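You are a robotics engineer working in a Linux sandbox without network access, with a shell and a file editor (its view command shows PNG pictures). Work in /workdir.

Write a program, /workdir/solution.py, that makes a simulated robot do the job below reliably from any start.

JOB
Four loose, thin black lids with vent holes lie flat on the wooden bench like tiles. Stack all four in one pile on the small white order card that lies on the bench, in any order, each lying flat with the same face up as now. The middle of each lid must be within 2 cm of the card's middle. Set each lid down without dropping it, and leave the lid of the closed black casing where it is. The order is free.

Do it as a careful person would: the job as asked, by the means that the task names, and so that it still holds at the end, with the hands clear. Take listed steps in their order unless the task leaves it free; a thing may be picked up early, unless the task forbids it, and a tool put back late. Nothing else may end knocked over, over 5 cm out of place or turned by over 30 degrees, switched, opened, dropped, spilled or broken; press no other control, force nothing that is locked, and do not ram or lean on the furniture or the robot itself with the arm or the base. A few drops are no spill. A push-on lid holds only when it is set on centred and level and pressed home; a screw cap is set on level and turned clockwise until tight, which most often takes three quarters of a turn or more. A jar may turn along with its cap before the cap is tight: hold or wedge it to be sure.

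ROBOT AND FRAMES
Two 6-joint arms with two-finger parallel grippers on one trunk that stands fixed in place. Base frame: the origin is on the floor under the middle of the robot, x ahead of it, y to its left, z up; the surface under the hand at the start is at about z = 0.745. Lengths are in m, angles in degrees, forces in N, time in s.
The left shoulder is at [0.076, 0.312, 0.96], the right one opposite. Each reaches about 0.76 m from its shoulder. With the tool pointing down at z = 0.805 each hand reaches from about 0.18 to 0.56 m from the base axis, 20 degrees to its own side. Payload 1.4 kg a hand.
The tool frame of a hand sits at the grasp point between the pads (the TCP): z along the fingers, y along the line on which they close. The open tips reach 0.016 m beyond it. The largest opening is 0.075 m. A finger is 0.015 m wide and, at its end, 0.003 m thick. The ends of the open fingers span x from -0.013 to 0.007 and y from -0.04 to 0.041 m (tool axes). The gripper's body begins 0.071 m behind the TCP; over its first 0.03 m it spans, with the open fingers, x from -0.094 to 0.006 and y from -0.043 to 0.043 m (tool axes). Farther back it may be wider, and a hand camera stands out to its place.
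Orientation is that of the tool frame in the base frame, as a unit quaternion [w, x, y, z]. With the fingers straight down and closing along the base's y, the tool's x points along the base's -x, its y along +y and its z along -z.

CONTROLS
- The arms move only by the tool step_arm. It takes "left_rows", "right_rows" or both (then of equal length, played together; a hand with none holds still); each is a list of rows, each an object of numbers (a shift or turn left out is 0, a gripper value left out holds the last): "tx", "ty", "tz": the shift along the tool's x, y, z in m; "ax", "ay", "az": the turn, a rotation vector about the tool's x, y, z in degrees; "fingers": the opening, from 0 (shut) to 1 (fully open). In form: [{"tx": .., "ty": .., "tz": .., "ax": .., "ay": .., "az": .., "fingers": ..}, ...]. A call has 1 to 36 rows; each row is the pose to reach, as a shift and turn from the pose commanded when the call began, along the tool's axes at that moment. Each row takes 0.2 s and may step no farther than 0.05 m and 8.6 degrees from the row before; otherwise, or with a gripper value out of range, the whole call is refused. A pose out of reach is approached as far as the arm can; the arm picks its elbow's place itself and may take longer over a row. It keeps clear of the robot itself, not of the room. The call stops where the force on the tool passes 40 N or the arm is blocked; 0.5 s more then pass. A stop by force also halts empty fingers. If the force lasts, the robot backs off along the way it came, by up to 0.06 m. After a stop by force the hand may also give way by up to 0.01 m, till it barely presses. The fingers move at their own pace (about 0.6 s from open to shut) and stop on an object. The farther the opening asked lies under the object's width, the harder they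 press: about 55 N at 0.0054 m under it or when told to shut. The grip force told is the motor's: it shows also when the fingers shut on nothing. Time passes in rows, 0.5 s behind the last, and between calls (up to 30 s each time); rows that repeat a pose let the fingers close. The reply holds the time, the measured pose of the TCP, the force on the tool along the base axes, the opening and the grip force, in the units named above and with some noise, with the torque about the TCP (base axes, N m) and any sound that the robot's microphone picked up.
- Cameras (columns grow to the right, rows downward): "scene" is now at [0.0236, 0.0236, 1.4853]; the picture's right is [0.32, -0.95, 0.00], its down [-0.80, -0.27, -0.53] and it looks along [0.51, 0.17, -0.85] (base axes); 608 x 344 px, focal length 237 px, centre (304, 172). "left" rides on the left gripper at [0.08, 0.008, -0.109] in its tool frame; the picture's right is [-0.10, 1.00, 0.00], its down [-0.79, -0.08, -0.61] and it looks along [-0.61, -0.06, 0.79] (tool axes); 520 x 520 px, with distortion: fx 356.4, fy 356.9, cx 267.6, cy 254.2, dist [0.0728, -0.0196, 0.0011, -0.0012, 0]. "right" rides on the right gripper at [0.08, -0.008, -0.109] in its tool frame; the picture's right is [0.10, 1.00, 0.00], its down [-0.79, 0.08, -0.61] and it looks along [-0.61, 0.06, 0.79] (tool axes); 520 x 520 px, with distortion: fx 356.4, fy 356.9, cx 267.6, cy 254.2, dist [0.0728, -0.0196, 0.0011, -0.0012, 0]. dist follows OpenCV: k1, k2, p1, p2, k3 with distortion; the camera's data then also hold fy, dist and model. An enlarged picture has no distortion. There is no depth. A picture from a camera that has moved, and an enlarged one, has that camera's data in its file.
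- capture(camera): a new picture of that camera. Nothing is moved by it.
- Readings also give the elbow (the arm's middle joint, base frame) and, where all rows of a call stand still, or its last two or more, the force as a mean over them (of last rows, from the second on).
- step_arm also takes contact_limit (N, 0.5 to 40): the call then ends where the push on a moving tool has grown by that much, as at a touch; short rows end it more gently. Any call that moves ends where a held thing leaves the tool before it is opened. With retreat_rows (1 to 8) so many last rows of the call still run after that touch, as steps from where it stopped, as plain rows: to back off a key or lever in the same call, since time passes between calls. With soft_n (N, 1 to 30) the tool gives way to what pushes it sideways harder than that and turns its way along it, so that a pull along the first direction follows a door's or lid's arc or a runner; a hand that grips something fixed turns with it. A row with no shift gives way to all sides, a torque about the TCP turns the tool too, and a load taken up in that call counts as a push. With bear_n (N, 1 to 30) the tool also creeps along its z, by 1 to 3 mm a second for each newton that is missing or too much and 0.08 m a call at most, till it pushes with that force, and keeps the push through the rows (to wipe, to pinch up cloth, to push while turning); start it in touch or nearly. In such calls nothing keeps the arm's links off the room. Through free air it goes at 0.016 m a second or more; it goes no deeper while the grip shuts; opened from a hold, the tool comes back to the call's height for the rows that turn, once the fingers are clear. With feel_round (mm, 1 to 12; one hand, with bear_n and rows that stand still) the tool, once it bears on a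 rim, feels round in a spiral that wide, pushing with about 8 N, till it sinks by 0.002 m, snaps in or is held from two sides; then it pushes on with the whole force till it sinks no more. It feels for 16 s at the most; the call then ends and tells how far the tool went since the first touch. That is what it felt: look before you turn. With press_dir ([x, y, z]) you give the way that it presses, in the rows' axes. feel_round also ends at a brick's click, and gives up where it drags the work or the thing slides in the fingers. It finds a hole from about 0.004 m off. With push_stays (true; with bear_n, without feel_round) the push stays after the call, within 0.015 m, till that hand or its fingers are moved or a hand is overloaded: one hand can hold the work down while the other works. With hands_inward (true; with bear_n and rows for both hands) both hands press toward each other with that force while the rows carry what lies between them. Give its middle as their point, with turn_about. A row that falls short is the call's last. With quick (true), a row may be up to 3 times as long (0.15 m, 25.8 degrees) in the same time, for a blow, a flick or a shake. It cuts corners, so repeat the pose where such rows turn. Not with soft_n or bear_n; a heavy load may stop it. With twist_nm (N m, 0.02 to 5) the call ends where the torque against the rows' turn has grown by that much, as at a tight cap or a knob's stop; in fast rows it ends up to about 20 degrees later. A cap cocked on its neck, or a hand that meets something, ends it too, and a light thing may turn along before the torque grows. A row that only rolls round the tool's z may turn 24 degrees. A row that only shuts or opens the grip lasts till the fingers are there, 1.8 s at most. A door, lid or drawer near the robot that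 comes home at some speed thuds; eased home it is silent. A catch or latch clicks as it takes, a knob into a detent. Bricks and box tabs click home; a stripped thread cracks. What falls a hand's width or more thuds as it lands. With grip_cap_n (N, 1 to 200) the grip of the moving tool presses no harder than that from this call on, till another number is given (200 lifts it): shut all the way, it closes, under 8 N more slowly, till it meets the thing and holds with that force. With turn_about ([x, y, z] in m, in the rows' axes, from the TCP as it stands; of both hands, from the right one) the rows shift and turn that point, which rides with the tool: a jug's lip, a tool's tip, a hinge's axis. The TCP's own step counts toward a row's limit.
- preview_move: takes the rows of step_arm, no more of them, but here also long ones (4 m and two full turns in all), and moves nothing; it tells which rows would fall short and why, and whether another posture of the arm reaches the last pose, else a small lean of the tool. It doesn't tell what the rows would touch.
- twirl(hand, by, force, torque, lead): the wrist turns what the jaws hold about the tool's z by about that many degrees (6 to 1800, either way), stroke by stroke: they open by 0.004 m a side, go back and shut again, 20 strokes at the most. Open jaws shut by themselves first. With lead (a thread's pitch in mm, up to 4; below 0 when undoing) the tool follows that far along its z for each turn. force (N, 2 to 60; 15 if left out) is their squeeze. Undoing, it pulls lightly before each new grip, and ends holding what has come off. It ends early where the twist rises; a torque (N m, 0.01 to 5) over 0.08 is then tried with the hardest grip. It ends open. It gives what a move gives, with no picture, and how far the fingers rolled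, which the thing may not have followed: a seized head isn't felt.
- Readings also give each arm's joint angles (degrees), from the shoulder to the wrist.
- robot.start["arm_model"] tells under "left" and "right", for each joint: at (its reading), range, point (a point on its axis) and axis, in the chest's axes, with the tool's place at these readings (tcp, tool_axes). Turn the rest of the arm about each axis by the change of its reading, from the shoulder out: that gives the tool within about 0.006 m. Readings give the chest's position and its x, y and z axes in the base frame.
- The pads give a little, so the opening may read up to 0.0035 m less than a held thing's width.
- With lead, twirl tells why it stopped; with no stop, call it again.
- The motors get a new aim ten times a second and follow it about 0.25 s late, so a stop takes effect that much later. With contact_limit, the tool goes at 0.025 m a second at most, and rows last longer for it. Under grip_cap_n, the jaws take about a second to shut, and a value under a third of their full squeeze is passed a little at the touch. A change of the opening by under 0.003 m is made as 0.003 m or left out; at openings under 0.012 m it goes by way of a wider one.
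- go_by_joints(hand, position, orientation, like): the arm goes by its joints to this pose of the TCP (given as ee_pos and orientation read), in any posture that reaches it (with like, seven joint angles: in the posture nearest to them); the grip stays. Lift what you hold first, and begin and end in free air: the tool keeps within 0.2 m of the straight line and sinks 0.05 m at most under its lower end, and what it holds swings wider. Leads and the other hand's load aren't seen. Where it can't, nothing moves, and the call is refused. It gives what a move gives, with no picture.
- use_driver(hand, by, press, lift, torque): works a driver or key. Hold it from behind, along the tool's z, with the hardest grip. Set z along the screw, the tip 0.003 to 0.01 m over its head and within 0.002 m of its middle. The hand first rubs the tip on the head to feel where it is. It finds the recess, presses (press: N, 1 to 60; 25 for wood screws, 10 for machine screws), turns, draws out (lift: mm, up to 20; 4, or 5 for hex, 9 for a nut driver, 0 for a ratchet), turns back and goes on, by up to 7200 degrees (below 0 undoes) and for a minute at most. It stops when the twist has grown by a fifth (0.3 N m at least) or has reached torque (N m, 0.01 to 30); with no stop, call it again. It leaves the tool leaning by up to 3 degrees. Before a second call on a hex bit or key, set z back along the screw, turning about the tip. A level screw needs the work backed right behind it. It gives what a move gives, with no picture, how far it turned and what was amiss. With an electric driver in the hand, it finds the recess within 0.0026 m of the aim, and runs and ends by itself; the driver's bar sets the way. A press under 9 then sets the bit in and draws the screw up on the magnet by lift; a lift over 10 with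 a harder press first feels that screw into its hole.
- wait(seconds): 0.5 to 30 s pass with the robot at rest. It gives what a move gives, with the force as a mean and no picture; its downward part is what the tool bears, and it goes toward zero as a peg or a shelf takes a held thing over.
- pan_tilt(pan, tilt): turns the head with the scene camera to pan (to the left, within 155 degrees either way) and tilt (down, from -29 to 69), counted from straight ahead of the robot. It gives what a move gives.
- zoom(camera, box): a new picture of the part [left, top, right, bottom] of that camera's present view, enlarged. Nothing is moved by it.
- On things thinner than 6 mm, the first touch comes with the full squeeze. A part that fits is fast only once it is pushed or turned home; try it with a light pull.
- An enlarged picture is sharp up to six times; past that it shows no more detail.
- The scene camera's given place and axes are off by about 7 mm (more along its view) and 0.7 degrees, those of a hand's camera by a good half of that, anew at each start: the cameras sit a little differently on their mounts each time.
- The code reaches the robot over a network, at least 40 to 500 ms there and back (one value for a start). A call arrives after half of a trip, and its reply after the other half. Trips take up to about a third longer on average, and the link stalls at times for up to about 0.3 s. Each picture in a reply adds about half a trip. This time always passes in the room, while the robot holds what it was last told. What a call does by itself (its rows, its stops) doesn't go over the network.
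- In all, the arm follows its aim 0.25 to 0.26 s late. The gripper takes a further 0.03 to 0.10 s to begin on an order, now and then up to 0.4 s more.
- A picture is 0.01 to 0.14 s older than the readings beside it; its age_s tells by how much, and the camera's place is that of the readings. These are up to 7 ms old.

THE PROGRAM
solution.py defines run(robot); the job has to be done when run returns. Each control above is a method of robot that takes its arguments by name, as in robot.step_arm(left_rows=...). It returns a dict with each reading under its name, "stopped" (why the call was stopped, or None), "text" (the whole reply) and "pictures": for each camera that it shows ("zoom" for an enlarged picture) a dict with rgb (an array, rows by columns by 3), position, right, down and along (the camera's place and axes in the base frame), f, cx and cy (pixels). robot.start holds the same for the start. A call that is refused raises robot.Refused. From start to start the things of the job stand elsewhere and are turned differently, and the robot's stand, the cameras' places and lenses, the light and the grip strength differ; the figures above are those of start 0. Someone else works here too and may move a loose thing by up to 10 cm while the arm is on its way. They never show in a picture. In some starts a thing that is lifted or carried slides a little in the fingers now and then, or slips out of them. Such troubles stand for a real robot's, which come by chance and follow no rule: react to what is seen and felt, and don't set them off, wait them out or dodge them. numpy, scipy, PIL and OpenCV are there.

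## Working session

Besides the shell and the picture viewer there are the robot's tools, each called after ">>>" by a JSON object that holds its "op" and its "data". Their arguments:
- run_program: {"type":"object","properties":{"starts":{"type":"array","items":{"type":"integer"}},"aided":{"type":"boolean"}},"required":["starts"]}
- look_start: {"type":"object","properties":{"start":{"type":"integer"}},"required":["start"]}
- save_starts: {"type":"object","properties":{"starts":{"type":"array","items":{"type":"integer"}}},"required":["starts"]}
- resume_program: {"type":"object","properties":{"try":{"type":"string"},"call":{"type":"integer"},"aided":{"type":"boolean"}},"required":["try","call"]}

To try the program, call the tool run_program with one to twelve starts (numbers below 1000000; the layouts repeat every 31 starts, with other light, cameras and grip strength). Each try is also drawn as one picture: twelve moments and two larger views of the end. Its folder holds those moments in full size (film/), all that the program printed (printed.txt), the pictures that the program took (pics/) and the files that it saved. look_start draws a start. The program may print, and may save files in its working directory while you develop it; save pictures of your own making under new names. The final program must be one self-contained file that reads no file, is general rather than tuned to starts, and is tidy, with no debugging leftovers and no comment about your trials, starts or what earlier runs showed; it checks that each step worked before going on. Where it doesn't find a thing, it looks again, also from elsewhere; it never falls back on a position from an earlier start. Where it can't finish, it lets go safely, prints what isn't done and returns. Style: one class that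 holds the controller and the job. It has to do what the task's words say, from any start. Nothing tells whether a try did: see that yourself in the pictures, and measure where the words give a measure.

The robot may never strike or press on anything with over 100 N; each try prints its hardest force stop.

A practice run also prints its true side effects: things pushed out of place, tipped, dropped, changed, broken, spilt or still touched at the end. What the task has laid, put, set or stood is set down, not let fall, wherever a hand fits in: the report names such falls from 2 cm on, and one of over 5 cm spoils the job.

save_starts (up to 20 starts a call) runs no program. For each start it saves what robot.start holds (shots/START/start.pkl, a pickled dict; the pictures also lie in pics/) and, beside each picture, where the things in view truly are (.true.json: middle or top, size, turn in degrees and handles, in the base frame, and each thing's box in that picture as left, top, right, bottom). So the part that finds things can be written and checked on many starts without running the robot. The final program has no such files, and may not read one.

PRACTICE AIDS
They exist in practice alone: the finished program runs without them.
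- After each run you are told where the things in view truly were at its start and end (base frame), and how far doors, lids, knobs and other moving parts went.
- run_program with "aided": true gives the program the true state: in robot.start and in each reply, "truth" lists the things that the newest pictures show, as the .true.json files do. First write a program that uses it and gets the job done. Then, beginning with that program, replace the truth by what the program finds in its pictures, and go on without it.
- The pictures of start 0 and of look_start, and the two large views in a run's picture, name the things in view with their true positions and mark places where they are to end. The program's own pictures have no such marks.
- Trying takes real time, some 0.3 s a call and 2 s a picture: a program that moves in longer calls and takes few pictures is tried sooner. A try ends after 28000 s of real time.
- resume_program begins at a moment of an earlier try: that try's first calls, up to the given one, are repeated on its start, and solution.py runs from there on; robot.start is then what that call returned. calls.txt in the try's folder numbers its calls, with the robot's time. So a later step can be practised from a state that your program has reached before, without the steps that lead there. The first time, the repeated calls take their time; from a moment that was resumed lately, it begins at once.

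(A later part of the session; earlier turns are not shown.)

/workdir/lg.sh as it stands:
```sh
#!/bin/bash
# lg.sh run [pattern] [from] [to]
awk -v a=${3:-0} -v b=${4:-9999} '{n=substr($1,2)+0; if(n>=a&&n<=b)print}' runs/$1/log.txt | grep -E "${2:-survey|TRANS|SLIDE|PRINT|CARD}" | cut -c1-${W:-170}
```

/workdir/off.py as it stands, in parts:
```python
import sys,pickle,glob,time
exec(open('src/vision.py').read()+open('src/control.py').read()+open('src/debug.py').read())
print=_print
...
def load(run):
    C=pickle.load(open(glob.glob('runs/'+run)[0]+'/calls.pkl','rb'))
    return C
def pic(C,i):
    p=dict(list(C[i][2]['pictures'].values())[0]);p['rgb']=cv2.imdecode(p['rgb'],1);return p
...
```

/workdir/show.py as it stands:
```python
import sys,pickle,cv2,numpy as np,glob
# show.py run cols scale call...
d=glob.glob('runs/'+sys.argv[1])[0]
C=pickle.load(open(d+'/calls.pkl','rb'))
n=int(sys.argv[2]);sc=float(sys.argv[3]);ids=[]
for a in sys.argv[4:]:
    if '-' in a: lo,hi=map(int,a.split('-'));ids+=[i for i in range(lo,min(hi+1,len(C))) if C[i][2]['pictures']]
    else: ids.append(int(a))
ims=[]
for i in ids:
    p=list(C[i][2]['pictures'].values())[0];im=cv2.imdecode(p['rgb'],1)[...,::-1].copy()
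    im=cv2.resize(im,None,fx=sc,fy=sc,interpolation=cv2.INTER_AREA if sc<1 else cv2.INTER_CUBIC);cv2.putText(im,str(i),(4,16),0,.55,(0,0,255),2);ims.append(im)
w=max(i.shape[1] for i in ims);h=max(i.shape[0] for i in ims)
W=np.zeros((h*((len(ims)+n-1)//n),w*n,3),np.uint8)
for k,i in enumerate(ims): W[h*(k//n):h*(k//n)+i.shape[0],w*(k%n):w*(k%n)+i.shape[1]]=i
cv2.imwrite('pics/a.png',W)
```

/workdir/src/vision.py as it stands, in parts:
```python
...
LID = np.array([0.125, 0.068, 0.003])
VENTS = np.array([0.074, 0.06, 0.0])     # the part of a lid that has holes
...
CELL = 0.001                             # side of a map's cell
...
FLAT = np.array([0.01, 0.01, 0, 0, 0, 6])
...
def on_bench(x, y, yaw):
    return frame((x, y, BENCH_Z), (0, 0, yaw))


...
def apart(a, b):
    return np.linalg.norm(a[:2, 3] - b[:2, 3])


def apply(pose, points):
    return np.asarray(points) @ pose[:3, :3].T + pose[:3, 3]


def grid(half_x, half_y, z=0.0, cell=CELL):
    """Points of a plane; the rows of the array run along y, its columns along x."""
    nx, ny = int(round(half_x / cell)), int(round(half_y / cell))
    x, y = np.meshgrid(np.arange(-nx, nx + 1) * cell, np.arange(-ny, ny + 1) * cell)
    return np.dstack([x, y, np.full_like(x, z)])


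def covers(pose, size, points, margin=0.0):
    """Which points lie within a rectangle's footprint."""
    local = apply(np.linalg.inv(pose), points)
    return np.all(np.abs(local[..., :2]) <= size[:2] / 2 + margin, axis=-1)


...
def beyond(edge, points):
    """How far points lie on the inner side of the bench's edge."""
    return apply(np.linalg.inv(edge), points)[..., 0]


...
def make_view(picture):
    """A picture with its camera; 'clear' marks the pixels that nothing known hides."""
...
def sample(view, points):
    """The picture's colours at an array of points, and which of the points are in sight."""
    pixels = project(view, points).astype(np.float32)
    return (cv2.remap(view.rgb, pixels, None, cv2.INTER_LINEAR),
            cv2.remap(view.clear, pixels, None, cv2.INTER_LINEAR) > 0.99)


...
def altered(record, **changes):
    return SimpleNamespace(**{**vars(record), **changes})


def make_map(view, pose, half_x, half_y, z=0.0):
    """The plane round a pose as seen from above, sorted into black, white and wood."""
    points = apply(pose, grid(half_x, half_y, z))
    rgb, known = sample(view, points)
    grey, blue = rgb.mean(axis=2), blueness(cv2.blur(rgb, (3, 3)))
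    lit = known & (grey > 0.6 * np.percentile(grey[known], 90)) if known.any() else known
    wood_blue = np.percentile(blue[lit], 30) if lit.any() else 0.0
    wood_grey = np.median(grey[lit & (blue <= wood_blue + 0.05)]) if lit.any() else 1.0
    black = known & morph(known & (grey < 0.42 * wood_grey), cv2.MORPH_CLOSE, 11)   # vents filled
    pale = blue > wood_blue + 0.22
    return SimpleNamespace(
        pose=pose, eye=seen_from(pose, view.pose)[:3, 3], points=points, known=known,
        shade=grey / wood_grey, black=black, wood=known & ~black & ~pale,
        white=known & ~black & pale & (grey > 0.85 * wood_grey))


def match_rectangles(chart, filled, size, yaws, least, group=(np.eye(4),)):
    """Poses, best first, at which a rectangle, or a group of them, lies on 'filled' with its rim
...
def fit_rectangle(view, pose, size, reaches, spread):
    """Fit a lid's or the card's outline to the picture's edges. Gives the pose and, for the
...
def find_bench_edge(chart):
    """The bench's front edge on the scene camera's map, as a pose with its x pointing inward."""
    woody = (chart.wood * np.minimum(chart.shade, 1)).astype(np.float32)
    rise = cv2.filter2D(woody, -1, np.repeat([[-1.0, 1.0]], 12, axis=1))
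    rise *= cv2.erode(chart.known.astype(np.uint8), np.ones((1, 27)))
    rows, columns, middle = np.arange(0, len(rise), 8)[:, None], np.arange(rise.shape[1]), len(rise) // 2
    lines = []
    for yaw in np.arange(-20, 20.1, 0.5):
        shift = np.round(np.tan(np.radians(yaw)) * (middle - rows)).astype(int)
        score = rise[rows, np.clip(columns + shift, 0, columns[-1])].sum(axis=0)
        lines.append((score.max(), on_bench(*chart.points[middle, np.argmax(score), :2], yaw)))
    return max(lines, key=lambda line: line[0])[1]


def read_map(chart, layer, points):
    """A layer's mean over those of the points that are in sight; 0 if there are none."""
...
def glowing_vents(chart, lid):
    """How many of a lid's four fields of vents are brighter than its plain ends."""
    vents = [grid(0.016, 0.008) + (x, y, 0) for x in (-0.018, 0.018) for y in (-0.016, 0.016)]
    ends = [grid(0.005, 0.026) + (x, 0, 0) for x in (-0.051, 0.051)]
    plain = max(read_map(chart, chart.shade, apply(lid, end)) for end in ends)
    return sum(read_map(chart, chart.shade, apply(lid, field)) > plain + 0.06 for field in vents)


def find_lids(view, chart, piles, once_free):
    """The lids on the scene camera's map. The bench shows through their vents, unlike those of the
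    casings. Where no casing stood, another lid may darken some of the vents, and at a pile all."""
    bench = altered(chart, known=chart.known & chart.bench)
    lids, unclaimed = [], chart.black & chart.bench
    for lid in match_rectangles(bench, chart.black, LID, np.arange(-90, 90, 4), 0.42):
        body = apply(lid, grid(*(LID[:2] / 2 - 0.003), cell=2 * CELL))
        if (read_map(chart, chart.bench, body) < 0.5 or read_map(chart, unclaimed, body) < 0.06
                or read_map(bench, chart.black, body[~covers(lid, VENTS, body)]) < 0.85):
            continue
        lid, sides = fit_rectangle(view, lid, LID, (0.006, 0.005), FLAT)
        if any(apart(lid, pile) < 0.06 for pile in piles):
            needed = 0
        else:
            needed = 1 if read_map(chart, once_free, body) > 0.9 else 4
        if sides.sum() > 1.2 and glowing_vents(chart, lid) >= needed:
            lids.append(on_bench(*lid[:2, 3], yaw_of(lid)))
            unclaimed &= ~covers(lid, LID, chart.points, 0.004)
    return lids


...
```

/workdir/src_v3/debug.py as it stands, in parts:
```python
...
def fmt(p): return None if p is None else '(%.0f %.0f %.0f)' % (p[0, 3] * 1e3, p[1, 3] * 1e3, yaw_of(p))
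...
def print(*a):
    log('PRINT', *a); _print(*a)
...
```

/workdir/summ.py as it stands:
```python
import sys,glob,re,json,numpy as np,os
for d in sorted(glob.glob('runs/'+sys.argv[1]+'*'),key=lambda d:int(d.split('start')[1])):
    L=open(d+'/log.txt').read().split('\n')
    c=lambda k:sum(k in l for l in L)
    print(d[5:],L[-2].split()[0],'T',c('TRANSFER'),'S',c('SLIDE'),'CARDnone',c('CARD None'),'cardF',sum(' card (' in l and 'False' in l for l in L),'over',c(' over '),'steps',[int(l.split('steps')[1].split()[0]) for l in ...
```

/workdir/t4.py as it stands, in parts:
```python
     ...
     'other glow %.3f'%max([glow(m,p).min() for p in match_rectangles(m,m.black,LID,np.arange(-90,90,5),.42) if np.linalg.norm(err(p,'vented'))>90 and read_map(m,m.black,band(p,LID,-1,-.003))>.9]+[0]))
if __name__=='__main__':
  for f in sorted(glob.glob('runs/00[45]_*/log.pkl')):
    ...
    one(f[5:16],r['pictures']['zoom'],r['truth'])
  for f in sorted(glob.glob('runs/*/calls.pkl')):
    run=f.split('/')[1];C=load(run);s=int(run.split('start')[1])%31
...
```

>>> {"op": "run_program", "data": {"starts": [50,64,65,66,67,68,69,70,71,72,73,74]}}

```text
start 50: the program ran to its end; ended at 193 s after 157 calls; force stops 0; side effects: none; picture: runs/013_start50/film.png
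truly, at the start (base frame, m): vented lid middle [0.511, 0.335, 0.747], turned -87.0 degrees; job card middle [0.388, 0.119, 0.745], turned 106.0 degrees; vented lid middle [0.426, 0.247, 0.747], turned -87.0 degrees; vented lid middle [0.502, -0.012, 0.747], turned -87.0 degrees; vented lid middle [0.458, -0.156, 0.747], turned -87.0 degrees
truly, at the end (base frame, m): vented lid middle [0.392, 0.113, 0.754], turned -77.0 degrees; job card middle [0.388, 0.118, 0.745], turned 106.0 degrees; vented lid middle [0.388, 0.117, 0.747], turned -78.0 degrees; vented lid middle [0.39, 0.122, 0.75], turned -78.0 degrees; vented lid middle [0.389, 0.12, 0.757], turned -77.0 degrees
truly, parts that move: top tool cabinet drawer slides from 0 (shut) to 335 (open) mm: 0 at the start, 0 to 0 on the way, 0 at the end; press power switch turns from -12 (shut) to 12 (open) degrees: -12 at the start, -12 to -12 on the way, -12 at the end
All four lids are stacked on the card.

start 64: the program ran to its end; ended at 206 s after 160 calls; force stops 0; side effects: none; picture: runs/013_start64/film.png
truly, at the start (base frame, m): vented lid middle [0.388, 0.278, 0.747], turned -89.0 degrees; job card middle [0.449, -0.005, 0.745], turned -98.0 degrees; vented lid middle [0.422, 0.097, 0.747], turned -89.0 degrees; vented lid middle [0.36, -0.223, 0.747], turned -89.0 degrees; vented lid middle [0.369, -0.314, 0.747], turned -89.0 degrees
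truly, at the end (base frame, m): vented lid middle [0.447, -0.002, 0.754], turned -80.0 degrees; job card middle [0.449, -0.003, 0.745], turned -98.0 degrees; vented lid middle [0.446, -0.002, 0.747], turned -79.0 degrees; vented lid middle [0.447, -0.004, 0.75], turned -79.0 degrees; vented lid middle [0.449, -0.002, 0.757], turned -80.0 degrees; parts scale tare button middle [0.55, 0.63, 0.764], slid to -0.0 (shut 0.0, open 0.002)
truly, parts that move: parts scale tare button slides from 0 (shut) to 2 (open) mm: -0 at the start, -0 to -0 on the way, -0 at the end; top tool cabinet drawer slides from 0 (shut) to 335 (open) mm: 0 at the start, 0 to 0 on the way, 0 at the end; press power switch turns from -12 (shut) to 12 (open) degrees: -12 at the start, -12 to -12 on the way, -12 at the end; first brass insert of the right prepared casing slides from 0 (shut) to 5 (open) mm: 0 at the start, 0 to 0 on the way, 0 at the end; second tool cabinet drawer slides from 0 (shut) to 335 (open) mm: 0 at the start, 0 to 0 on the way, 0 at the end
All four lids are stacked on the card.

start 65: the program ran to its end; ended at 240 s after 162 calls; force stops 0; side effects: none; picture: runs/013_start65/film.png
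truly, at the start (base frame, m): vented lid middle [0.641, 0.207, 0.747], turned -97.0 degrees; job card middle [0.444, 0.002, 0.745], turned 45.0 degrees; vented lid middle [0.545, 0.145, 0.747], turned -97.0 degrees; vented lid middle [0.464, -0.21, 0.747], turned -97.0 degrees; vented lid middle [0.418, -0.334, 0.747], turned -97.0 degrees; parts scale tare button middle [0.716, 0.568, 0.764], slid to -0.0 (shut 0.0, open 0.002)
truly, at the end (base frame, m): vented lid middle [0.448, -0.006, 0.754], turned -99.0 degrees; job card middle [0.444, 0.002, 0.745], turned 45.0 degrees; vented lid middle [0.45, -0.004, 0.747], turned -99.0 degrees; vented lid middle [0.444, 0.004, 0.75], turned -98.0 degrees; vented lid middle [0.442, 0.001, 0.757], turned -98.0 degrees
truly, parts that move: parts scale tare button slides from 0 (shut) to 2 (open) mm: -0 at the start, -0 to -0 on the way, -0 at the end; top tool cabinet drawer slides from 0 (shut) to 335 (open) mm: 0 at the start, 0 to 0 on the way, 0 at the end; press power switch turns from -12 (shut) to 12 (open) degrees: -12 at the start, -12 to -12 on the way, -12 at the end
All four lids are stacked on the card.

start 66: the program ran to its end; ended at 258 s after 159 calls; force stops 0; side effects: none; picture: runs/013_start66/film.png
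truly, at the start (base frame, m): vented lid middle [0.528, 0.18, 0.747], turned -96.0 degrees; job card middle [0.497, -0.063, 0.745], turned 147.0 degrees; vented lid middle [0.557, 0.04, 0.747], turned -96.0 degrees; vented lid middle [0.392, -0.229, 0.747], turned -96.0 degrees; vented lid middle [0.385, -0.328, 0.747], turned -96.0 degrees; rough large casing middle [0.671, -0.412, 0.785], turned 87.0 degrees
truly, at the end (base frame, m): vented lid middle [0.497, -0.067, 0.754], turned -91.0 degrees; job card middle [0.497, -0.063, 0.745], turned 147.0 degrees; vented lid middle [0.497, -0.063, 0.747], turned -91.0 degrees; vented lid middle [0.498, -0.061, 0.75], turned -91.0 degrees; vented lid middle [0.498, -0.064, 0.757], turned -90.0 degrees
truly, parts that move: parts scale tare button slides from 0 (shut) to 2 (open) mm: -0 at the start, -0 to -0 on the way, -0 at the end; top tool cabinet drawer slides from 0 (shut) to 335 (open) mm: 0 at the start, 0 to 0 on the way, 0 at the end; press power switch turns from -12 (shut) to 12 (open) degrees: -12 at the start, -12 to -12 on the way, -12 at the end
All four lids are stacked on the card.

start 67: the program ran to its end; ended at 211 s after 155 calls; force stops 0; side effects: none; picture: runs/013_start67/film.png
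truly, at the start (base frame, m): vented lid middle [0.51, 0.271, 0.747], turned -85.0 degrees; job card middle [0.442, 0.028, 0.745], turned 125.0 degrees; vented lid middle [0.412, 0.154, 0.747], turned -85.0 degrees; vented lid middle [0.454, -0.193, 0.747], turned -85.0 degrees; vented lid middle [0.531, -0.365, 0.747], turned -85.0 degrees; small casing middle [0.722, 0.175, 0.768], turned -81.0 degrees; small casing middle [0.74, 0.076, 0.768], turned -94.0 degrees; prepared casing middle [0.708, 0.329, 0.768], turned 8.0 degrees
truly, at the end (base frame, m): vented lid middle [0.442, 0.028, 0.754], turned -74.0 degrees; job card middle [0.442, 0.028, 0.745], turned 125.0 degrees; vented lid middle [0.44, 0.028, 0.747], turned -75.0 degrees; vented lid middle [0.439, 0.029, 0.75], turned -74.0 degrees; vented lid middle [0.442, 0.029, 0.757], turned -73.0 degrees
truly, parts that move: top tool cabinet drawer slides from 0 (shut) to 335 (open) mm: 0 at the start, 0 to 0 on the way, 0 at the end; parts scale tare button slides from 0 (shut) to 2 (open) mm: -0 at the start, -0 to -0 on the way, -0 at the end; press power switch turns from -12 (shut) to 12 (open) degrees: -12 at the start, -12 to -12 on the way, -12 at the end
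All four lids are stacked on the card.

start 68: the program ran to its end; ended at 377 s after 228 calls; force stops 0; side effects: none; picture: runs/013_start68/film.png
truly, at the start (base frame, m): vented lid middle [0.473, 0.336, 0.747], turned -86.0 degrees; job card middle [0.424, 0.092, 0.745], turned 178.0 degrees; vented lid middle [0.438, 0.214, 0.747], turned -86.0 degrees; vented lid middle [0.368, -0.135, 0.747], turned -86.0 degrees; vented lid middle [0.413, -0.32, 0.747], turned -86.0 degrees; prepared casing middle [0.628, 0.537, 0.768], turned 2.0 degrees; first brass insert of the left prepared casing middle [0.649, 0.578, 0.76], slid to 0.0 (shut 0.0, open 0.005); prepared casing middle [0.643, 0.388, 0.768], turned 7.0 degrees; first brass insert of the right prepared casing middle [0.66, 0.43, 0.76], slid to 0.0 (shut 0.0, open 0.005); parts scale middle [0.607, 0.776, 0.754], turned -86.0 degrees; rough large casing middle [0.695, -0.236, 0.785], turned 97.0 degrees; top tool cabinet drawer middle [0.436, 0.579, 0.525], slid to 0.0 (shut 0.0, open 0.335)
truly, at the end (base frame, m): vented lid middle [0.421, 0.091, 0.754], turned -57.0 degrees; job card middle [0.424, 0.092, 0.745], turned 178.0 degrees; vented lid middle [0.422, 0.09, 0.75], turned -57.0 degrees; vented lid middle [0.426, 0.092, 0.757], turned -57.0 degrees; prepared casing middle [0.628, 0.537, 0.768], turned 2.0 degrees; prepared casing middle [0.643, 0.388, 0.768], turned 7.0 degrees; soldering iron cord middle [0.894, 0.435, 0.999]; press carriage middle [0.888, 0.527, 0.985], slid to -0.0 (shut 0.0, open 0.105)
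truly, parts that move: first brass insert of the left prepared casing slides from 0 (shut) to 5 (open) mm: 0 at the start, 0 to 0 on the way, 0 at the end; first brass insert of the right prepared casing slides from 0 (shut) to 5 (open) mm: 0 at the start, 0 to 0 on the way, 0 at the end; top tool cabinet drawer slides from 0 (shut) to 335 (open) mm: 0 at the start, 0 to 0 on the way, 0 at the end; press power switch turns from -12 (shut) to 12 (open) degrees: -12 at the start, -12 to -12 on the way, -12 at the end; parts scale tare button slides from 0 (shut) to 2 (open) mm: -0 at the start, -0 to -0 on the way, -0 at the end; label print button slides from 0 (shut) to 2 (open) mm: -0 at the start, -0 to -0 on the way, -0 at the end; press carriage slides from 0 (shut) to 105 (open) mm: -0 at the start, -0 to -0 on the way, -0 at the end; label printer lid turns from 0 (shut) to 95 (open) degrees: -0 at the start, -0 to -0 on the way, -0 at the end
Trouble: no hand gets at the remaining lids.
Trouble: no hand gets at the remaining lids.
Trouble: no hand gets at the remaining lids.
Trouble: no hand gets at the remaining lids.
Trouble: no hand gets at the remaining lids.
Trouble: no hand gets at the remaining lids.
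Trouble: no hand gets at the remaining lids.
Trouble: no hand gets at the remaining lids.
Not done: only 1 of the four lids are known to be stacked on the card.

start 69: the program ran to its end; ended at 230 s after 156 calls; force stops 0; side effects: none; picture: runs/013_start69/film.png
truly, at the start (base frame, m): vented lid middle [0.515, 0.289, 0.747], turned -90.0 degrees; job card middle [0.416, 0.03, 0.745], turned 158.0 degrees; vented lid middle [0.526, 0.176, 0.747], turned -90.0 degrees; vented lid middle [0.427, -0.179, 0.747], turned -90.0 degrees; vented lid middle [0.411, -0.282, 0.747], turned -90.0 degrees; prepared casing middle [0.7, 0.461, 0.768], turned -2.0 degrees; parts scale middle [0.695, 0.701, 0.754], turned -90.0 degrees; top tool cabinet drawer middle [0.511, 0.516, 0.525], slid to 0.0 (shut 0.0, open 0.335)
truly, at the end (base frame, m): vented lid middle [0.418, 0.029, 0.754], turned -88.0 degrees; job card middle [0.416, 0.03, 0.745], turned 158.0 degrees; vented lid middle [0.419, 0.028, 0.747], turned -88.0 degrees; vented lid middle [0.415, 0.033, 0.75], turned -88.0 degrees; vented lid middle [0.415, 0.029, 0.757], turned -89.0 degrees
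truly, parts that move: top tool cabinet drawer slides from 0 (shut) to 335 (open) mm: 0 at the start, 0 to 0 on the way, 0 at the end; parts scale tare button slides from 0 (shut) to 2 (open) mm: -0 at the start, -0 to -0 on the way, -0 at the end; press power switch turns from -12 (shut) to 12 (open) degrees: -12 at the start, -12 to -12 on the way, -12 at the end; second tool cabinet drawer slides from 0 (shut) to 335 (open) mm: 0 at the start, 0 to 0 on the way, 0 at the end
All four lids are stacked on the card.

start 70: the program ran to its end; ended at 248 s after 176 calls; force stops 0; side effects: none; picture: runs/013_start70/film.png
truly, at the start (base frame, m): vented lid middle [0.413, 0.224, 0.747], turned -91.0 degrees; job card middle [0.467, -0.006, 0.745], turned -102.0 degrees; vented lid middle [0.389, 0.155, 0.747], turned -91.0 degrees; vented lid middle [0.388, -0.195, 0.747], turned -91.0 degrees; vented lid middle [0.376, -0.414, 0.747], turned -91.0 degrees; rough large casing middle [0.695, -0.347, 0.785], turned 92.0 degrees
truly, at the end (base frame, m): vented lid middle [0.466, -0.008, 0.757], turned -90.0 degrees; job card middle [0.467, -0.005, 0.745], turned -102.0 degrees; vented lid middle [0.467, -0.012, 0.754], turned -90.0 degrees; vented lid middle [0.466, -0.006, 0.747], turned -90.0 degrees; vented lid middle [0.467, -0.005, 0.75], turned -89.0 degrees
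truly, parts that move: parts scale tare button slides from 0 (shut) to 2 (open) mm: -0 at the start, -0 to -0 on the way, -0 at the end; top tool cabinet drawer slides from 0 (shut) to 335 (open) mm: 0 at the start, 0 to 0 on the way, 0 at the end; press power switch turns from -12 (shut) to 12 (open) degrees: -12 at the start, -12 to -12 on the way, -12 at the end
All four lids are stacked on the card.

start 71: the program ran to its end; ended at 263 s after 161 calls; force stops 0; side effects: none; picture: runs/013_start71/film.png
truly, at the start (base frame, m): vented lid middle [0.572, 0.247, 0.747], turned -90.0 degrees; job card middle [0.447, 0.014, 0.745], turned -18.0 degrees; vented lid middle [0.427, 0.132, 0.747], turned -90.0 degrees; vented lid middle [0.437, -0.171, 0.747], turned -90.0 degrees; vented lid middle [0.498, -0.353, 0.747], turned -90.0 degrees
truly, at the end (base frame, m): vented lid middle [0.451, 0.008, 0.754], turned -73.0 degrees; job card middle [0.448, 0.013, 0.745], turned -18.0 degrees; vented lid middle [0.449, 0.011, 0.747], turned -73.0 degrees; vented lid middle [0.448, 0.014, 0.75], turned -73.0 degrees; vented lid middle [0.45, 0.015, 0.757], turned -72.0 degrees
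truly, parts that move: top tool cabinet drawer slides from 0 (shut) to 335 (open) mm: 0 at the start, 0 to 0 on the way, 0 at the end; parts scale tare button slides from 0 (shut) to 2 (open) mm: -0 at the start, -0 to -0 on the way, -0 at the end; press power switch turns from -12 (shut) to 12 (open) degrees: -12 at the start, -12 to -12 on the way, -12 at the end
All four lids are stacked on the card.

start 72: the program ran to its end; ended at 216 s after 155 calls; force stops 0; side effects: none; picture: runs/013_start72/film.png
truly, at the start (base frame, m): vented lid middle [0.582, 0.211, 0.747], turned -91.0 degrees; job card middle [0.435, 0.022, 0.745], turned 170.0 degrees; vented lid middle [0.511, 0.109, 0.747], turned -91.0 degrees; vented lid middle [0.431, -0.187, 0.747], turned -91.0 degrees; vented lid middle [0.456, -0.35, 0.747], turned -91.0 degrees; rough large casing middle [0.728, -0.327, 0.785], turned 92.0 degrees; small casing middle [0.732, 0.044, 0.768], turned -100.0 degrees; sanding block middle [0.694, -0.506, 0.76], turned -6.0 degrees
truly, at the end (base frame, m): vented lid middle [0.439, 0.016, 0.754], turned -136.0 degrees; job card middle [0.435, 0.022, 0.745], turned 170.0 degrees; vented lid middle [0.438, 0.018, 0.747], turned -135.0 degrees; vented lid middle [0.437, 0.026, 0.75], turned -135.0 degrees; vented lid middle [0.435, 0.025, 0.757], turned -135.0 degrees
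truly, parts that move: parts scale tare button slides from 0 (shut) to 2 (open) mm: -0 at the start, -0 to -0 on the way, -0 at the end; top tool cabinet drawer slides from 0 (shut) to 335 (open) mm: 0 at the start, 0 to 0 on the way, 0 at the end; press power switch turns from -12 (shut) to 12 (open) degrees: -12 at the start, -12 to -12 on the way, -12 at the end
All four lids are stacked on the card.

start 73: the program ran to its end; ended at 219 s after 157 calls; force stops 0; side effects: none; picture: runs/013_start73/film.png
truly, at the start (base frame, m): vented lid middle [0.461, 0.234, 0.747], turned -94.0 degrees; job card middle [0.354, 0.026, 0.745], turned 81.0 degrees; vented lid middle [0.48, 0.092, 0.747], turned -94.0 degrees; vented lid middle [0.393, -0.16, 0.747], turned -94.0 degrees; vented lid middle [0.352, -0.308, 0.747], turned -94.0 degrees; rough large casing middle [0.66, -0.341, 0.785], turned 89.0 degrees
truly, at the end (base frame, m): vented lid middle [0.356, 0.027, 0.754], turned -90.0 degrees; job card middle [0.354, 0.026, 0.745], turned 81.0 degrees; vented lid middle [0.357, 0.023, 0.747], turned -90.0 degrees; vented lid middle [0.354, 0.027, 0.75], turned -89.0 degrees; vented lid middle [0.353, 0.026, 0.757], turned -89.0 degrees
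truly, parts that move: parts scale tare button slides from 0 (shut) to 2 (open) mm: -0 at the start, -0 to -0 on the way, -0 at the end; top tool cabinet drawer slides from 0 (shut) to 335 (open) mm: 0 at the start, 0 to 0 on the way, 0 at the end; press power switch turns from -12 (shut) to 12 (open) degrees: -12 at the start, -12 to -12 on the way, -12 at the end
All four lids are stacked on the card.

start 74: the program ran to its end; ended at 234 s after 154 calls; force stops 0; side effects: none; picture: runs/013_start74/film.png
truly, at the start (base frame, m): vented lid middle [0.532, 0.323, 0.747], turned -90.0 degrees; job card middle [0.411, 0.022, 0.745], turned -5.0 degrees; vented lid middle [0.547, 0.106, 0.747], turned -90.0 degrees; vented lid middle [0.403, -0.166, 0.747], turned -90.0 degrees; vented lid middle [0.501, -0.411, 0.747], turned -90.0 degrees; small casing middle [0.706, 0.109, 0.768], turned -86.0 degrees
truly, at the end (base frame, m): vented lid middle [0.412, 0.023, 0.754], turned -130.0 degrees; job card middle [0.411, 0.022, 0.745], turned -4.0 degrees; vented lid middle [0.414, 0.019, 0.747], turned -130.0 degrees; vented lid middle [0.413, 0.026, 0.75], turned -130.0 degrees; vented lid middle [0.409, 0.024, 0.757], turned -130.0 degrees
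truly, parts that move: parts scale tare button slides from 0 (shut) to 2 (open) mm: -0 at the start, -0 to -0 on the way, -0 at the end; top tool cabinet drawer slides from 0 (shut) to 335 (open) mm: 0 at the start, 0 to 0 on the way, 0 at the end; press power switch turns from -12 (shut) to 12 (open) degrees: -12 at the start, -12 to -12 on the way, -12 at the end; second tool cabinet drawer slides from 0 (shut) to 335 (open) mm: 0 at the start, 0 to 0 on the way, 0 at the end
All four lids are stacked on the card.
```

```bash
cd /workdir && python3 summ.py 013 | cut -c1-150; ./lg.sh 013_start68 | head -24
```

```text
013_start50 [157] T 4 S 0 CARDnone 0 cardF 0 over 11 steps [4, 4, 4, 4] lean [2, 14, 2, 14] []
013_start64 [160] T 4 S 0 CARDnone 0 cardF 0 over 12 steps [5, 4, 4, 4] lean [8, 8, 8, 8] []
013_start65 [162] T 4 S 0 CARDnone 0 cardF 0 over 12 steps [6, 5, 4, 4] lean [12, 2, 30, 2] []
013_start66 [159] T 4 S 0 CARDnone 3 cardF 0 over 10 steps [5, 4, 5, 4] lean [26, 8, 26, 6] []
013_start67 [155] T 4 S 0 CARDnone 0 cardF 0 over 12 steps [4, 4, 3, 5] lean [2, 8, 2, 10] []
013_start68 [228] T 4 S 2 CARDnone 0 cardF 0 over 11 steps [4, 7, 4, 4] lean [2, 16, 2, 18] ['Trouble: no hand gets at the remaining l', 'Trouble: no 
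013_start69 [156] T 4 S 0 CARDnone 0 cardF 0 over 11 steps [4, 6, 3, 4] lean [6, 6, 2, 4] []
013_start70 [176] T 4 S 1 CARDnone 0 cardF 0 over 11 steps [4, 4, 4, 5] lean [10, 10, 12, 12] []
013_start71 [161] T 4 S 0 CARDnone 0 cardF 0 over 11 steps [4, 6, 4, 4] lean [2, 6, 10, 6] []
013_start72 [155] T 4 S 0 CARDnone 0 cardF 0 over 10 steps [4, 4, 3, 4] lean [6, 2, 14, 2] []
013_start73 [157] T 4 S 0 CARDnone 0 cardF 0 over 11 steps [3, 4, 6, 4] lean [2, 2, 2, 2] []
013_start74 [154] T 4 S 0 CARDnone 0 cardF 0 over 11 steps [4, 4, 4, 3] lean [12, 2, 2, 2] []
[4] survey 0 (413 88 -2) ['(407 -325 5)', '(460 332 4)', '(426 210 4)', '(361 -139 4)', '(808 505 -87)']
[8] CARD (12.3 0.9 0.7 | 1.2 -0.8 -4.6) 0
[8] TRANSFER left (426 210 4) (413 88 33)
[44] survey 0 (413 88 -2) ['(412 88 33)', '(407 -325 5)', '(460 332 4)', '(361 -139 4)', '(808 505 -87)', '(806 528 -86)', '(762 525 -85)']
[48] CARD (10.9 6.7 5.4 | -0.2 -0.2 -0.4) 0
[48] TRANSFER right (361 -139 4) (413 88 33)
[87] survey 0 (413 88 -2) ['(413 88 33)', '(407 -325 5)', '(460 332 4)', '(807 505 -87)', '(762 525 -85)', '(788 555 4)']
[89] CARD (12.3 1.9 0.7 | 1.4 -0.9 -4.4) 0
[89] TRANSFER left (460 332 4) (413 88 33)
[121] survey 0 (413 88 -2) ['(414 88 33)', '(407 -325 4)', '(806 528 -86)', '(807 505 -87)', '(762 525 -85)']
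[123] CARD (10.5 6.8 5.5 | -0.3 -0.3 -0.4) 0
[123] TRANSFER right (407 -325 4) (413 88 33)
[156] survey 0 (413 88 -2) ['(420 92 33)', '(806 528 -86)', '(807 505 -86)', '(762 525 -85)']
[156] PRINT Trouble: no hand gets at the remaining lids.
[157] survey 0 (413 88 -2) ['(420 92 33)', '(806 528 -86)', '(762 525 -85)', '(807 505 -87)']
[157] PRINT Trouble: no hand gets at the remaining lids.
[158] survey 0 (413 88 -2) ['(420 92 33)', '(806 528 -86)', '(808 505 -87)', '(762 525 -85)']
[158] PRINT Trouble: no hand gets at the remaining lids.
[159] survey 0 (414 88 -2) ['(420 92 33)', '(806 528 -86)', '(762 525 -85)', '(808 505 -86)']
[159] PRINT Trouble: no hand gets at the remaining lids.
[160] survey 0 (413 88 -2) ['(420 92 33)', '(808 505 -86)', '(762 525 -85)', '(788 555 4)']
[160] SLIDE left (788 555 4) (493 476 4)
[189] survey 0 (413 88 -2) ['(420 92 33)', '(807 528 -86)', '(808 505 -86)', '(762 525 -85)']
[189] PRINT Trouble: no hand gets at the remaining lids.
```

```bash
cd /workdir && python3 show.py 013_start68 2 0.6 4 44 && python3 -c "
import cv2,numpy as np
a=cv2.imread('pics/a.png');print(a.shape)" && cp pics/a.png pics/b.png && python3 show.py 013_start68 4 0.55 161-188
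```

```text
(206, 730, 3)
```

View /workdir/pics/b.png

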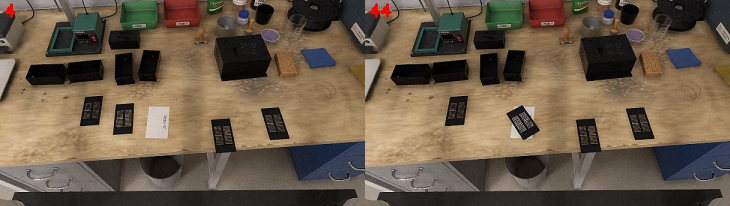

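View /workdir/pics/a.png

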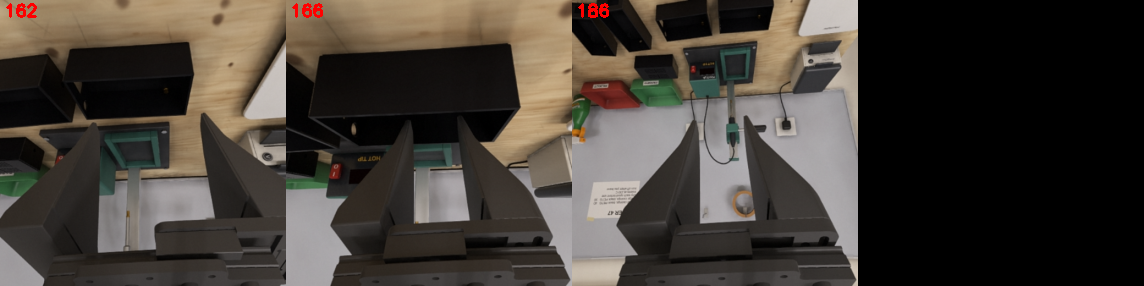

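```bash
cd /workdir && cat t4.py; nproc; cat > t11.py <<'E'
exec(open('off.py').read())
import os
from multiprocessing import Pool
def log(*a): pass
def work(run):
    cv2.setNumThreads(1)
    C=load(run);out=[]
    ids=[i for i,c in enumerate(C) if c[0]=='zoom'][:5]
    for i in ids:
        view=make_view(pic(C,i))
        chart=make_map(view,on_bench(0.52,0,0),0.32,0.7,LID[2]/2)
        chart.edge=find_bench_edge(chart);chart.bench=beyond(chart.edge,chart.points)>0.006
        bench = altered(chart, known=chart.known & chart.bench)
        for lid in match_rectangles(bench, chart.black, LID, np.arange(-90, 90, 4), 0.42):
            body = apply(lid, grid(*(LID[:2] / 2 - 0.003), cell=2 * CELL))
            if (read_map(chart, chart.bench, body) < 0.5 or read_map(bench, chart.black, body[~covers(lid, VENTS, body)]) < 0.85): continue
            lid, sides = fit_rectangle(view, lid, LID, (0.006, 0.005), FLAT)
            if sides.sum()<=1.2: continue
            rgb,known=sample(view,apply(lid,grid(.075,.045,LID[2]/2)))
            g=np.median(sample(view,chart.points)[0].mean(axis=2)[chart.wood]/chart.shade[chart.wood])
            out.append(dict(run=run,i=i,k=ids.index(i),lid=lid,sides=sides,glow=glowing_vents(chart,lid),rgb=rgb.astype(np.uint8),known=known,g=g))
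    return out
if __name__=='__main__':
    runs={}
    for f in sorted(glob.glob('runs/*/calls.pkl')):
        r=f.split('/')[1]
        if r[:3]>='009': runs[r.split('start')[1]]=r
    with Pool(4) as p: R=sum(p.map(work,list(runs.values())),[])
    pickle.dump(R,open('pics/cands.pkl','wb'));print(len(R))
E
time python3 t11.py
```

```text
exec(open('off.py').read())
import json
def glow(m,lid):
    vents = [grid(0.016, 0.008) + (x, y, 0) for x in (-0.018, 0.018) for y in (-0.016, 0.016)]
    ends = [grid(0.005, 0.026) + (x, 0, 0) for x in (-0.051, 0.051)]
    return np.array([read_map(m,m.shade,apply(lid,f)) for f in vents])-max(read_map(m,m.shade,apply(lid,e)) for e in ends)
def log(*a): pass
def one(name,p,T):
    v=make_view(p);t0=time.time()
    m=make_map(v,on_bench(.52,0,0),.32,.7,0.0015)
    m.edge=find_bench_edge(m);m.bench=beyond(m.edge,m.points)>.006
    c=find_card(v,uncovered(m,m.edge,.006),np.arange(-90,90,5),FLAT)
    lids=find_lids(v,m,[c],np.zeros_like(m.black))
    def err(p,n): return min((p[:2,3]-t['centre'][:2] for t in T if n in t['name']),key=np.linalg.norm).round(3)*1e3
    print(name,'edge',m.points[700,np.argmax(m.bench[700]),0].round(3),'card',None if c is None else err(c,'card'),len(lids),*[f"{err(l,'vented')} {glow(m,l).min():.2f}" for l in lids],round(time.time()-t0,1),
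     'other glow %.3f'%max([glow(m,p).min() for p in match_rectangles(m,m.black,LID,np.arange(-90,90,5),.42) if np.linalg.norm(err(p,'vented'))>90 and read_map(m,m.black,band(p,LID,-1,-.003))>.9]+[0]))
if __name__=='__main__':
  for f in sorted(glob.glob('runs/00[45]_*/log.pkl')):
    L=pickle.load(open(f,'rb'))
    r=[r for t,r,_,_ in L if t=='wide'][0]
    one(f[5:16],r['pictures']['zoom'],r['truth'])
  for f in sorted(glob.glob('runs/*/calls.pkl')):
    run=f.split('/')[1];C=load(run);s=int(run.split('start')[1])%31
    if s>=20: continue
    i=[k for k,c in enumerate(C) if c[0]=='zoom'][0]
    one(run,pic(C,i),json.load(open(f'shots/{s}/pics/000_scene.true.json'))['things'])
2
5372
real	6m12.213s
user	11m19.784s
sys	0m29.289s
```

```bash
cd /workdir && cat > t12.py <<'E'
exec(open('off.py').read())
import json
R=pickle.load(open('pics/cands.pkl','rb'))
TR={}
for r in R:
    s=int(r['run'].split('start')[1])%31
    if s not in TR: TR[s]=json.load(open(f'shots/{s}/pics/000_scene.true.json'))['things']
    T=TR[s];p=r['lid'][:2,3]
    dl=min(np.linalg.norm(p-t['centre'][:2]) for t in T if 'vented' in t['name'])
    dc=min(np.linalg.norm(p-t['centre'][:2]) for t in T if 'job card' in t['name'])
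    r['kind']='lid' if dl<.03 else 'pile' if dc<.035 else 'near' if min(dl,dc)<.08 else 'other'
    sh=r['rgb'].mean(axis=2)/r['g']
    def f(x,y,a,b,im=sh): return im[45+y-b:45+y+b+1,75+x-a:75+x+a+1].mean(axis=(0,1))
    r['plain']=max(f(x,0,5,26) for x in (-51,51))
    r['v']=np.array([f(x,y,16,8) for x in (-18,18) for y in (-16,16)])-r['plain']
    red=r['rgb'][...,0]/r['g']
    r['vr']=np.array([f(x,y,16,8,red) for x in (-18,18) for y in (-16,16)])-max(f(x,0,5,26,red) for x in (-51,51))
if __name__=='__main__':
  for kind in ('lid','pile','near','other'):
    Q=[r for r in R if r['kind']==kind]
    print(kind,len(Q),'glow',np.bincount([r['glow'] for r in Q]))
    for n,g in (('plain',lambda r:r['plain']),('vmin',lambda r:r['v'].min()),('vrmin',lambda r:r['vr'].min()),('sides',lambda r:r['sides'].sum()),('x',lambda r:r['lid'][0,3])):
        print('  ',n,np.percentile([g(r) for r in Q],[0,1,5,50,95,99,100]).round(3).tolist())
  Q=sorted([r for r in R if r['kind']=='other'],key=lambda r:-r['v'].min())[:48]
  Q+=sorted([r for r in R if r['kind']=='lid' and r['glow']==4],key=lambda r:r['v'].min())[:16]
  ims=[]
  for r in Q:
    im=np.clip(r['rgb'][...,::-1]*1.5,0,255).astype(np.uint8).copy();cv2.putText(im,r['run'][9:]+fmt(r['lid'])+'%.2f'%r['v'].min(),(0,9),0,.36,(0,0,255),1);ims.append(im)
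  cv2.imwrite('pics/a.png',np.vstack([np.hstack(ims[i:i+8]) for i in range(0,len(ims),8)]))
E
python3 t12.py
```

```text
lid 542 glow [ 20   0   4   0 518]
   plain [0.135, 0.142, 0.151, 0.182, 0.228, 0.595, 0.621]
   vmin [-0.409, -0.391, 0.119, 0.228, 0.314, 0.36, 0.414]
   vrmin [-0.481, -0.466, 0.151, 0.313, 0.419, 0.477, 0.538]
   sides [1.458, 1.515, 2.629, 3.983, 4.0, 4.0, 4.0]
   x [0.325, 0.339, 0.361, 0.451, 0.58, 0.63, 0.656]
pile 230 glow [147  13  11   8  51]
   plain [0.148, 0.153, 0.157, 0.185, 0.22, 0.23, 0.235]
   vmin [-0.078, -0.071, -0.065, -0.039, 0.537, 0.61, 0.626]
   vrmin [-0.081, -0.072, -0.063, -0.036, 0.549, 0.624, 0.644]
   sides [1.678, 1.7, 1.917, 3.0, 4.0, 4.0, 4.0]
   x [0.357, 0.358, 0.367, 0.45, 0.514, 0.539, 0.549]
near 43 glow [23  8  9  2  1]
   plain [0.205, 0.207, 0.227, 0.397, 0.629, 0.635, 0.635]
   vmin [-0.43, -0.428, -0.421, -0.24, -0.05, 0.13, 0.239]
   vrmin [-0.534, -0.532, -0.52, -0.302, -0.051, 0.168, 0.303]
   sides [1.303, 1.317, 1.371, 1.613, 1.927, 2.559, 3.0]
   x [0.381, 0.381, 0.382, 0.482, 0.544, 0.554, 0.554]
other 4557 glow [3957  182  408    6    4]
   plain [0.026, 0.035, 0.044, 0.088, 0.3, 0.376, 0.506]
   vmin [-0.473, -0.313, -0.173, -0.037, -0.001, 0.007, 0.079]
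   vrmin [-0.558, -0.362, -0.2, -0.039, -0.004, 0.004, 0.033]
   sides [1.201, 1.22, 1.3, 1.956, 2.866, 3.296, 3.596]
   x [0.588, 0.611, 0.631, 0.716, 0.797, 0.818, 0.842]
```

View /workdir/pics/a.png

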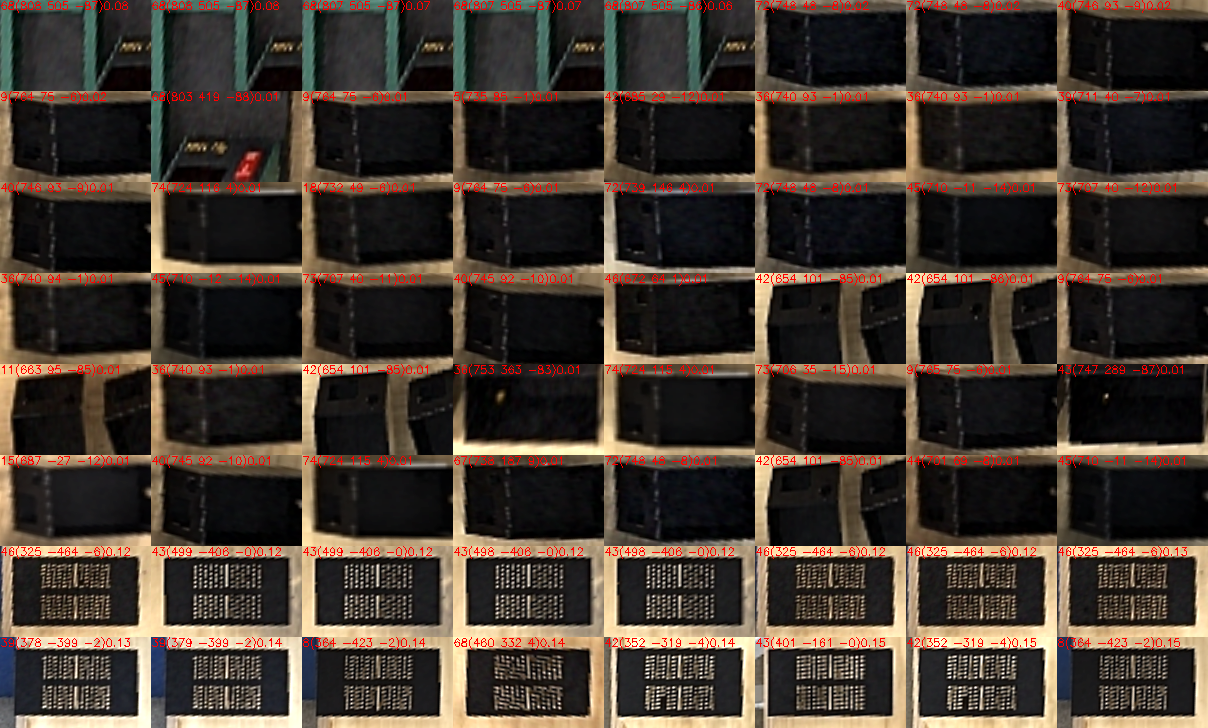

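```bash
cd /workdir && python3 - <<'E'
def sub(path,*pairs):
    s=open(path).read()
    for a,b in pairs:
        assert s.count(a)==1,(s.count(a),a)
        s=s.replace(a,b)
    open(path,'w').write(s)
import inspect
open('sub.py','w').write('''def sub(path,*pairs):
    s=open(path).read()
    for a,b in pairs:
        assert s.count(a)==1,(s.count(a),a)
        s=s.replace(a,b)
    open(path,'w').write(s)
''')
sub('src/vision.py',
("shade=grey / wood_grey, black","red=rgb[..., 0] / wood_grey, black"),
("np.minimum(chart.shade, 1)","np.minimum(chart.red, 1.2)"),
('''    plain = max(read_map(chart, chart.shade, apply(lid, end)) for end in ends)
    return sum(read_map(chart, chart.shade, apply(lid, field)) > plain + 0.06 for field in vents)''',
'''    plain = max(read_map(chart, chart.red, apply(lid, end)) for end in ends)
    return sum(read_map(chart, chart.red, apply(lid, field)) > plain + 0.08 for field in vents)'''),
('''        if any(apart(lid, pile) < 0.06 for pile in piles):
            needed = 0
        else:
            needed = 1 if read_map(chart, once_free, body) > 0.9 else 4
        if sides.sum() > 1.2 and glowing_vents(chart, lid) >= needed:''',
'''        if read_map(chart, once_free, body) < 0.9:
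            least_sides, least_vents = 2.0, 4
        else:
            least_sides, least_vents = 1.2, 0 if any(apart(lid, pile) < 0.06 for pile in piles) else 1
        if sides.sum() > least_sides and glowing_vents(chart, lid) >= least_vents:'''))
E
cat > t13.py <<'E'
exec(open('t12.py').read().split("if __name__")[0])
Q=[r for r in R if r['kind']=='lid' and r['glow']==4]
print(sorted((round(r['sides'].sum(),2),r['run'][9:]) for r in Q)[:12])
print(sorted((round(float(r['vr'].min()),2),r['run'][9:]) for r in Q)[:8])
Q=sorted([r for r in R if r['kind']=='other'],key=lambda r:-r['vr'].min())[:8]
print([(r['run'][9:],round(float(r['vr'].min()),3),round(r['sides'].sum(),2)) for r in Q])
E
python3 t13.py | sed 's/np.float64//g'
```

```text
[((2.45), '14'), ((2.46), '14'), ((2.63), '14'), ((2.63), '8'), ((2.66), '14'), ((2.66), '8'), ((2.69), '14'), ((2.69), '14'), ((2.69), '44'), ((2.71), '14'), ((2.73), '14'), ((2.75), '14')]
[(0.15, '43'), (0.15, '43'), (0.15, '43'), (0.15, '43'), (0.17, '46'), (0.17, '46'), (0.17, '8'), (0.18, '39')]
[('68', 0.033, (1.81)), ('68', 0.028, (1.8)), ('68', 0.028, (1.85)), ('68', 0.028, (1.93)), ('6', 0.025, (1.94)), ('6', 0.024, (2.04)), ('68', 0.022, (1.72)), ('6', 0.021, (2.02))]
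```

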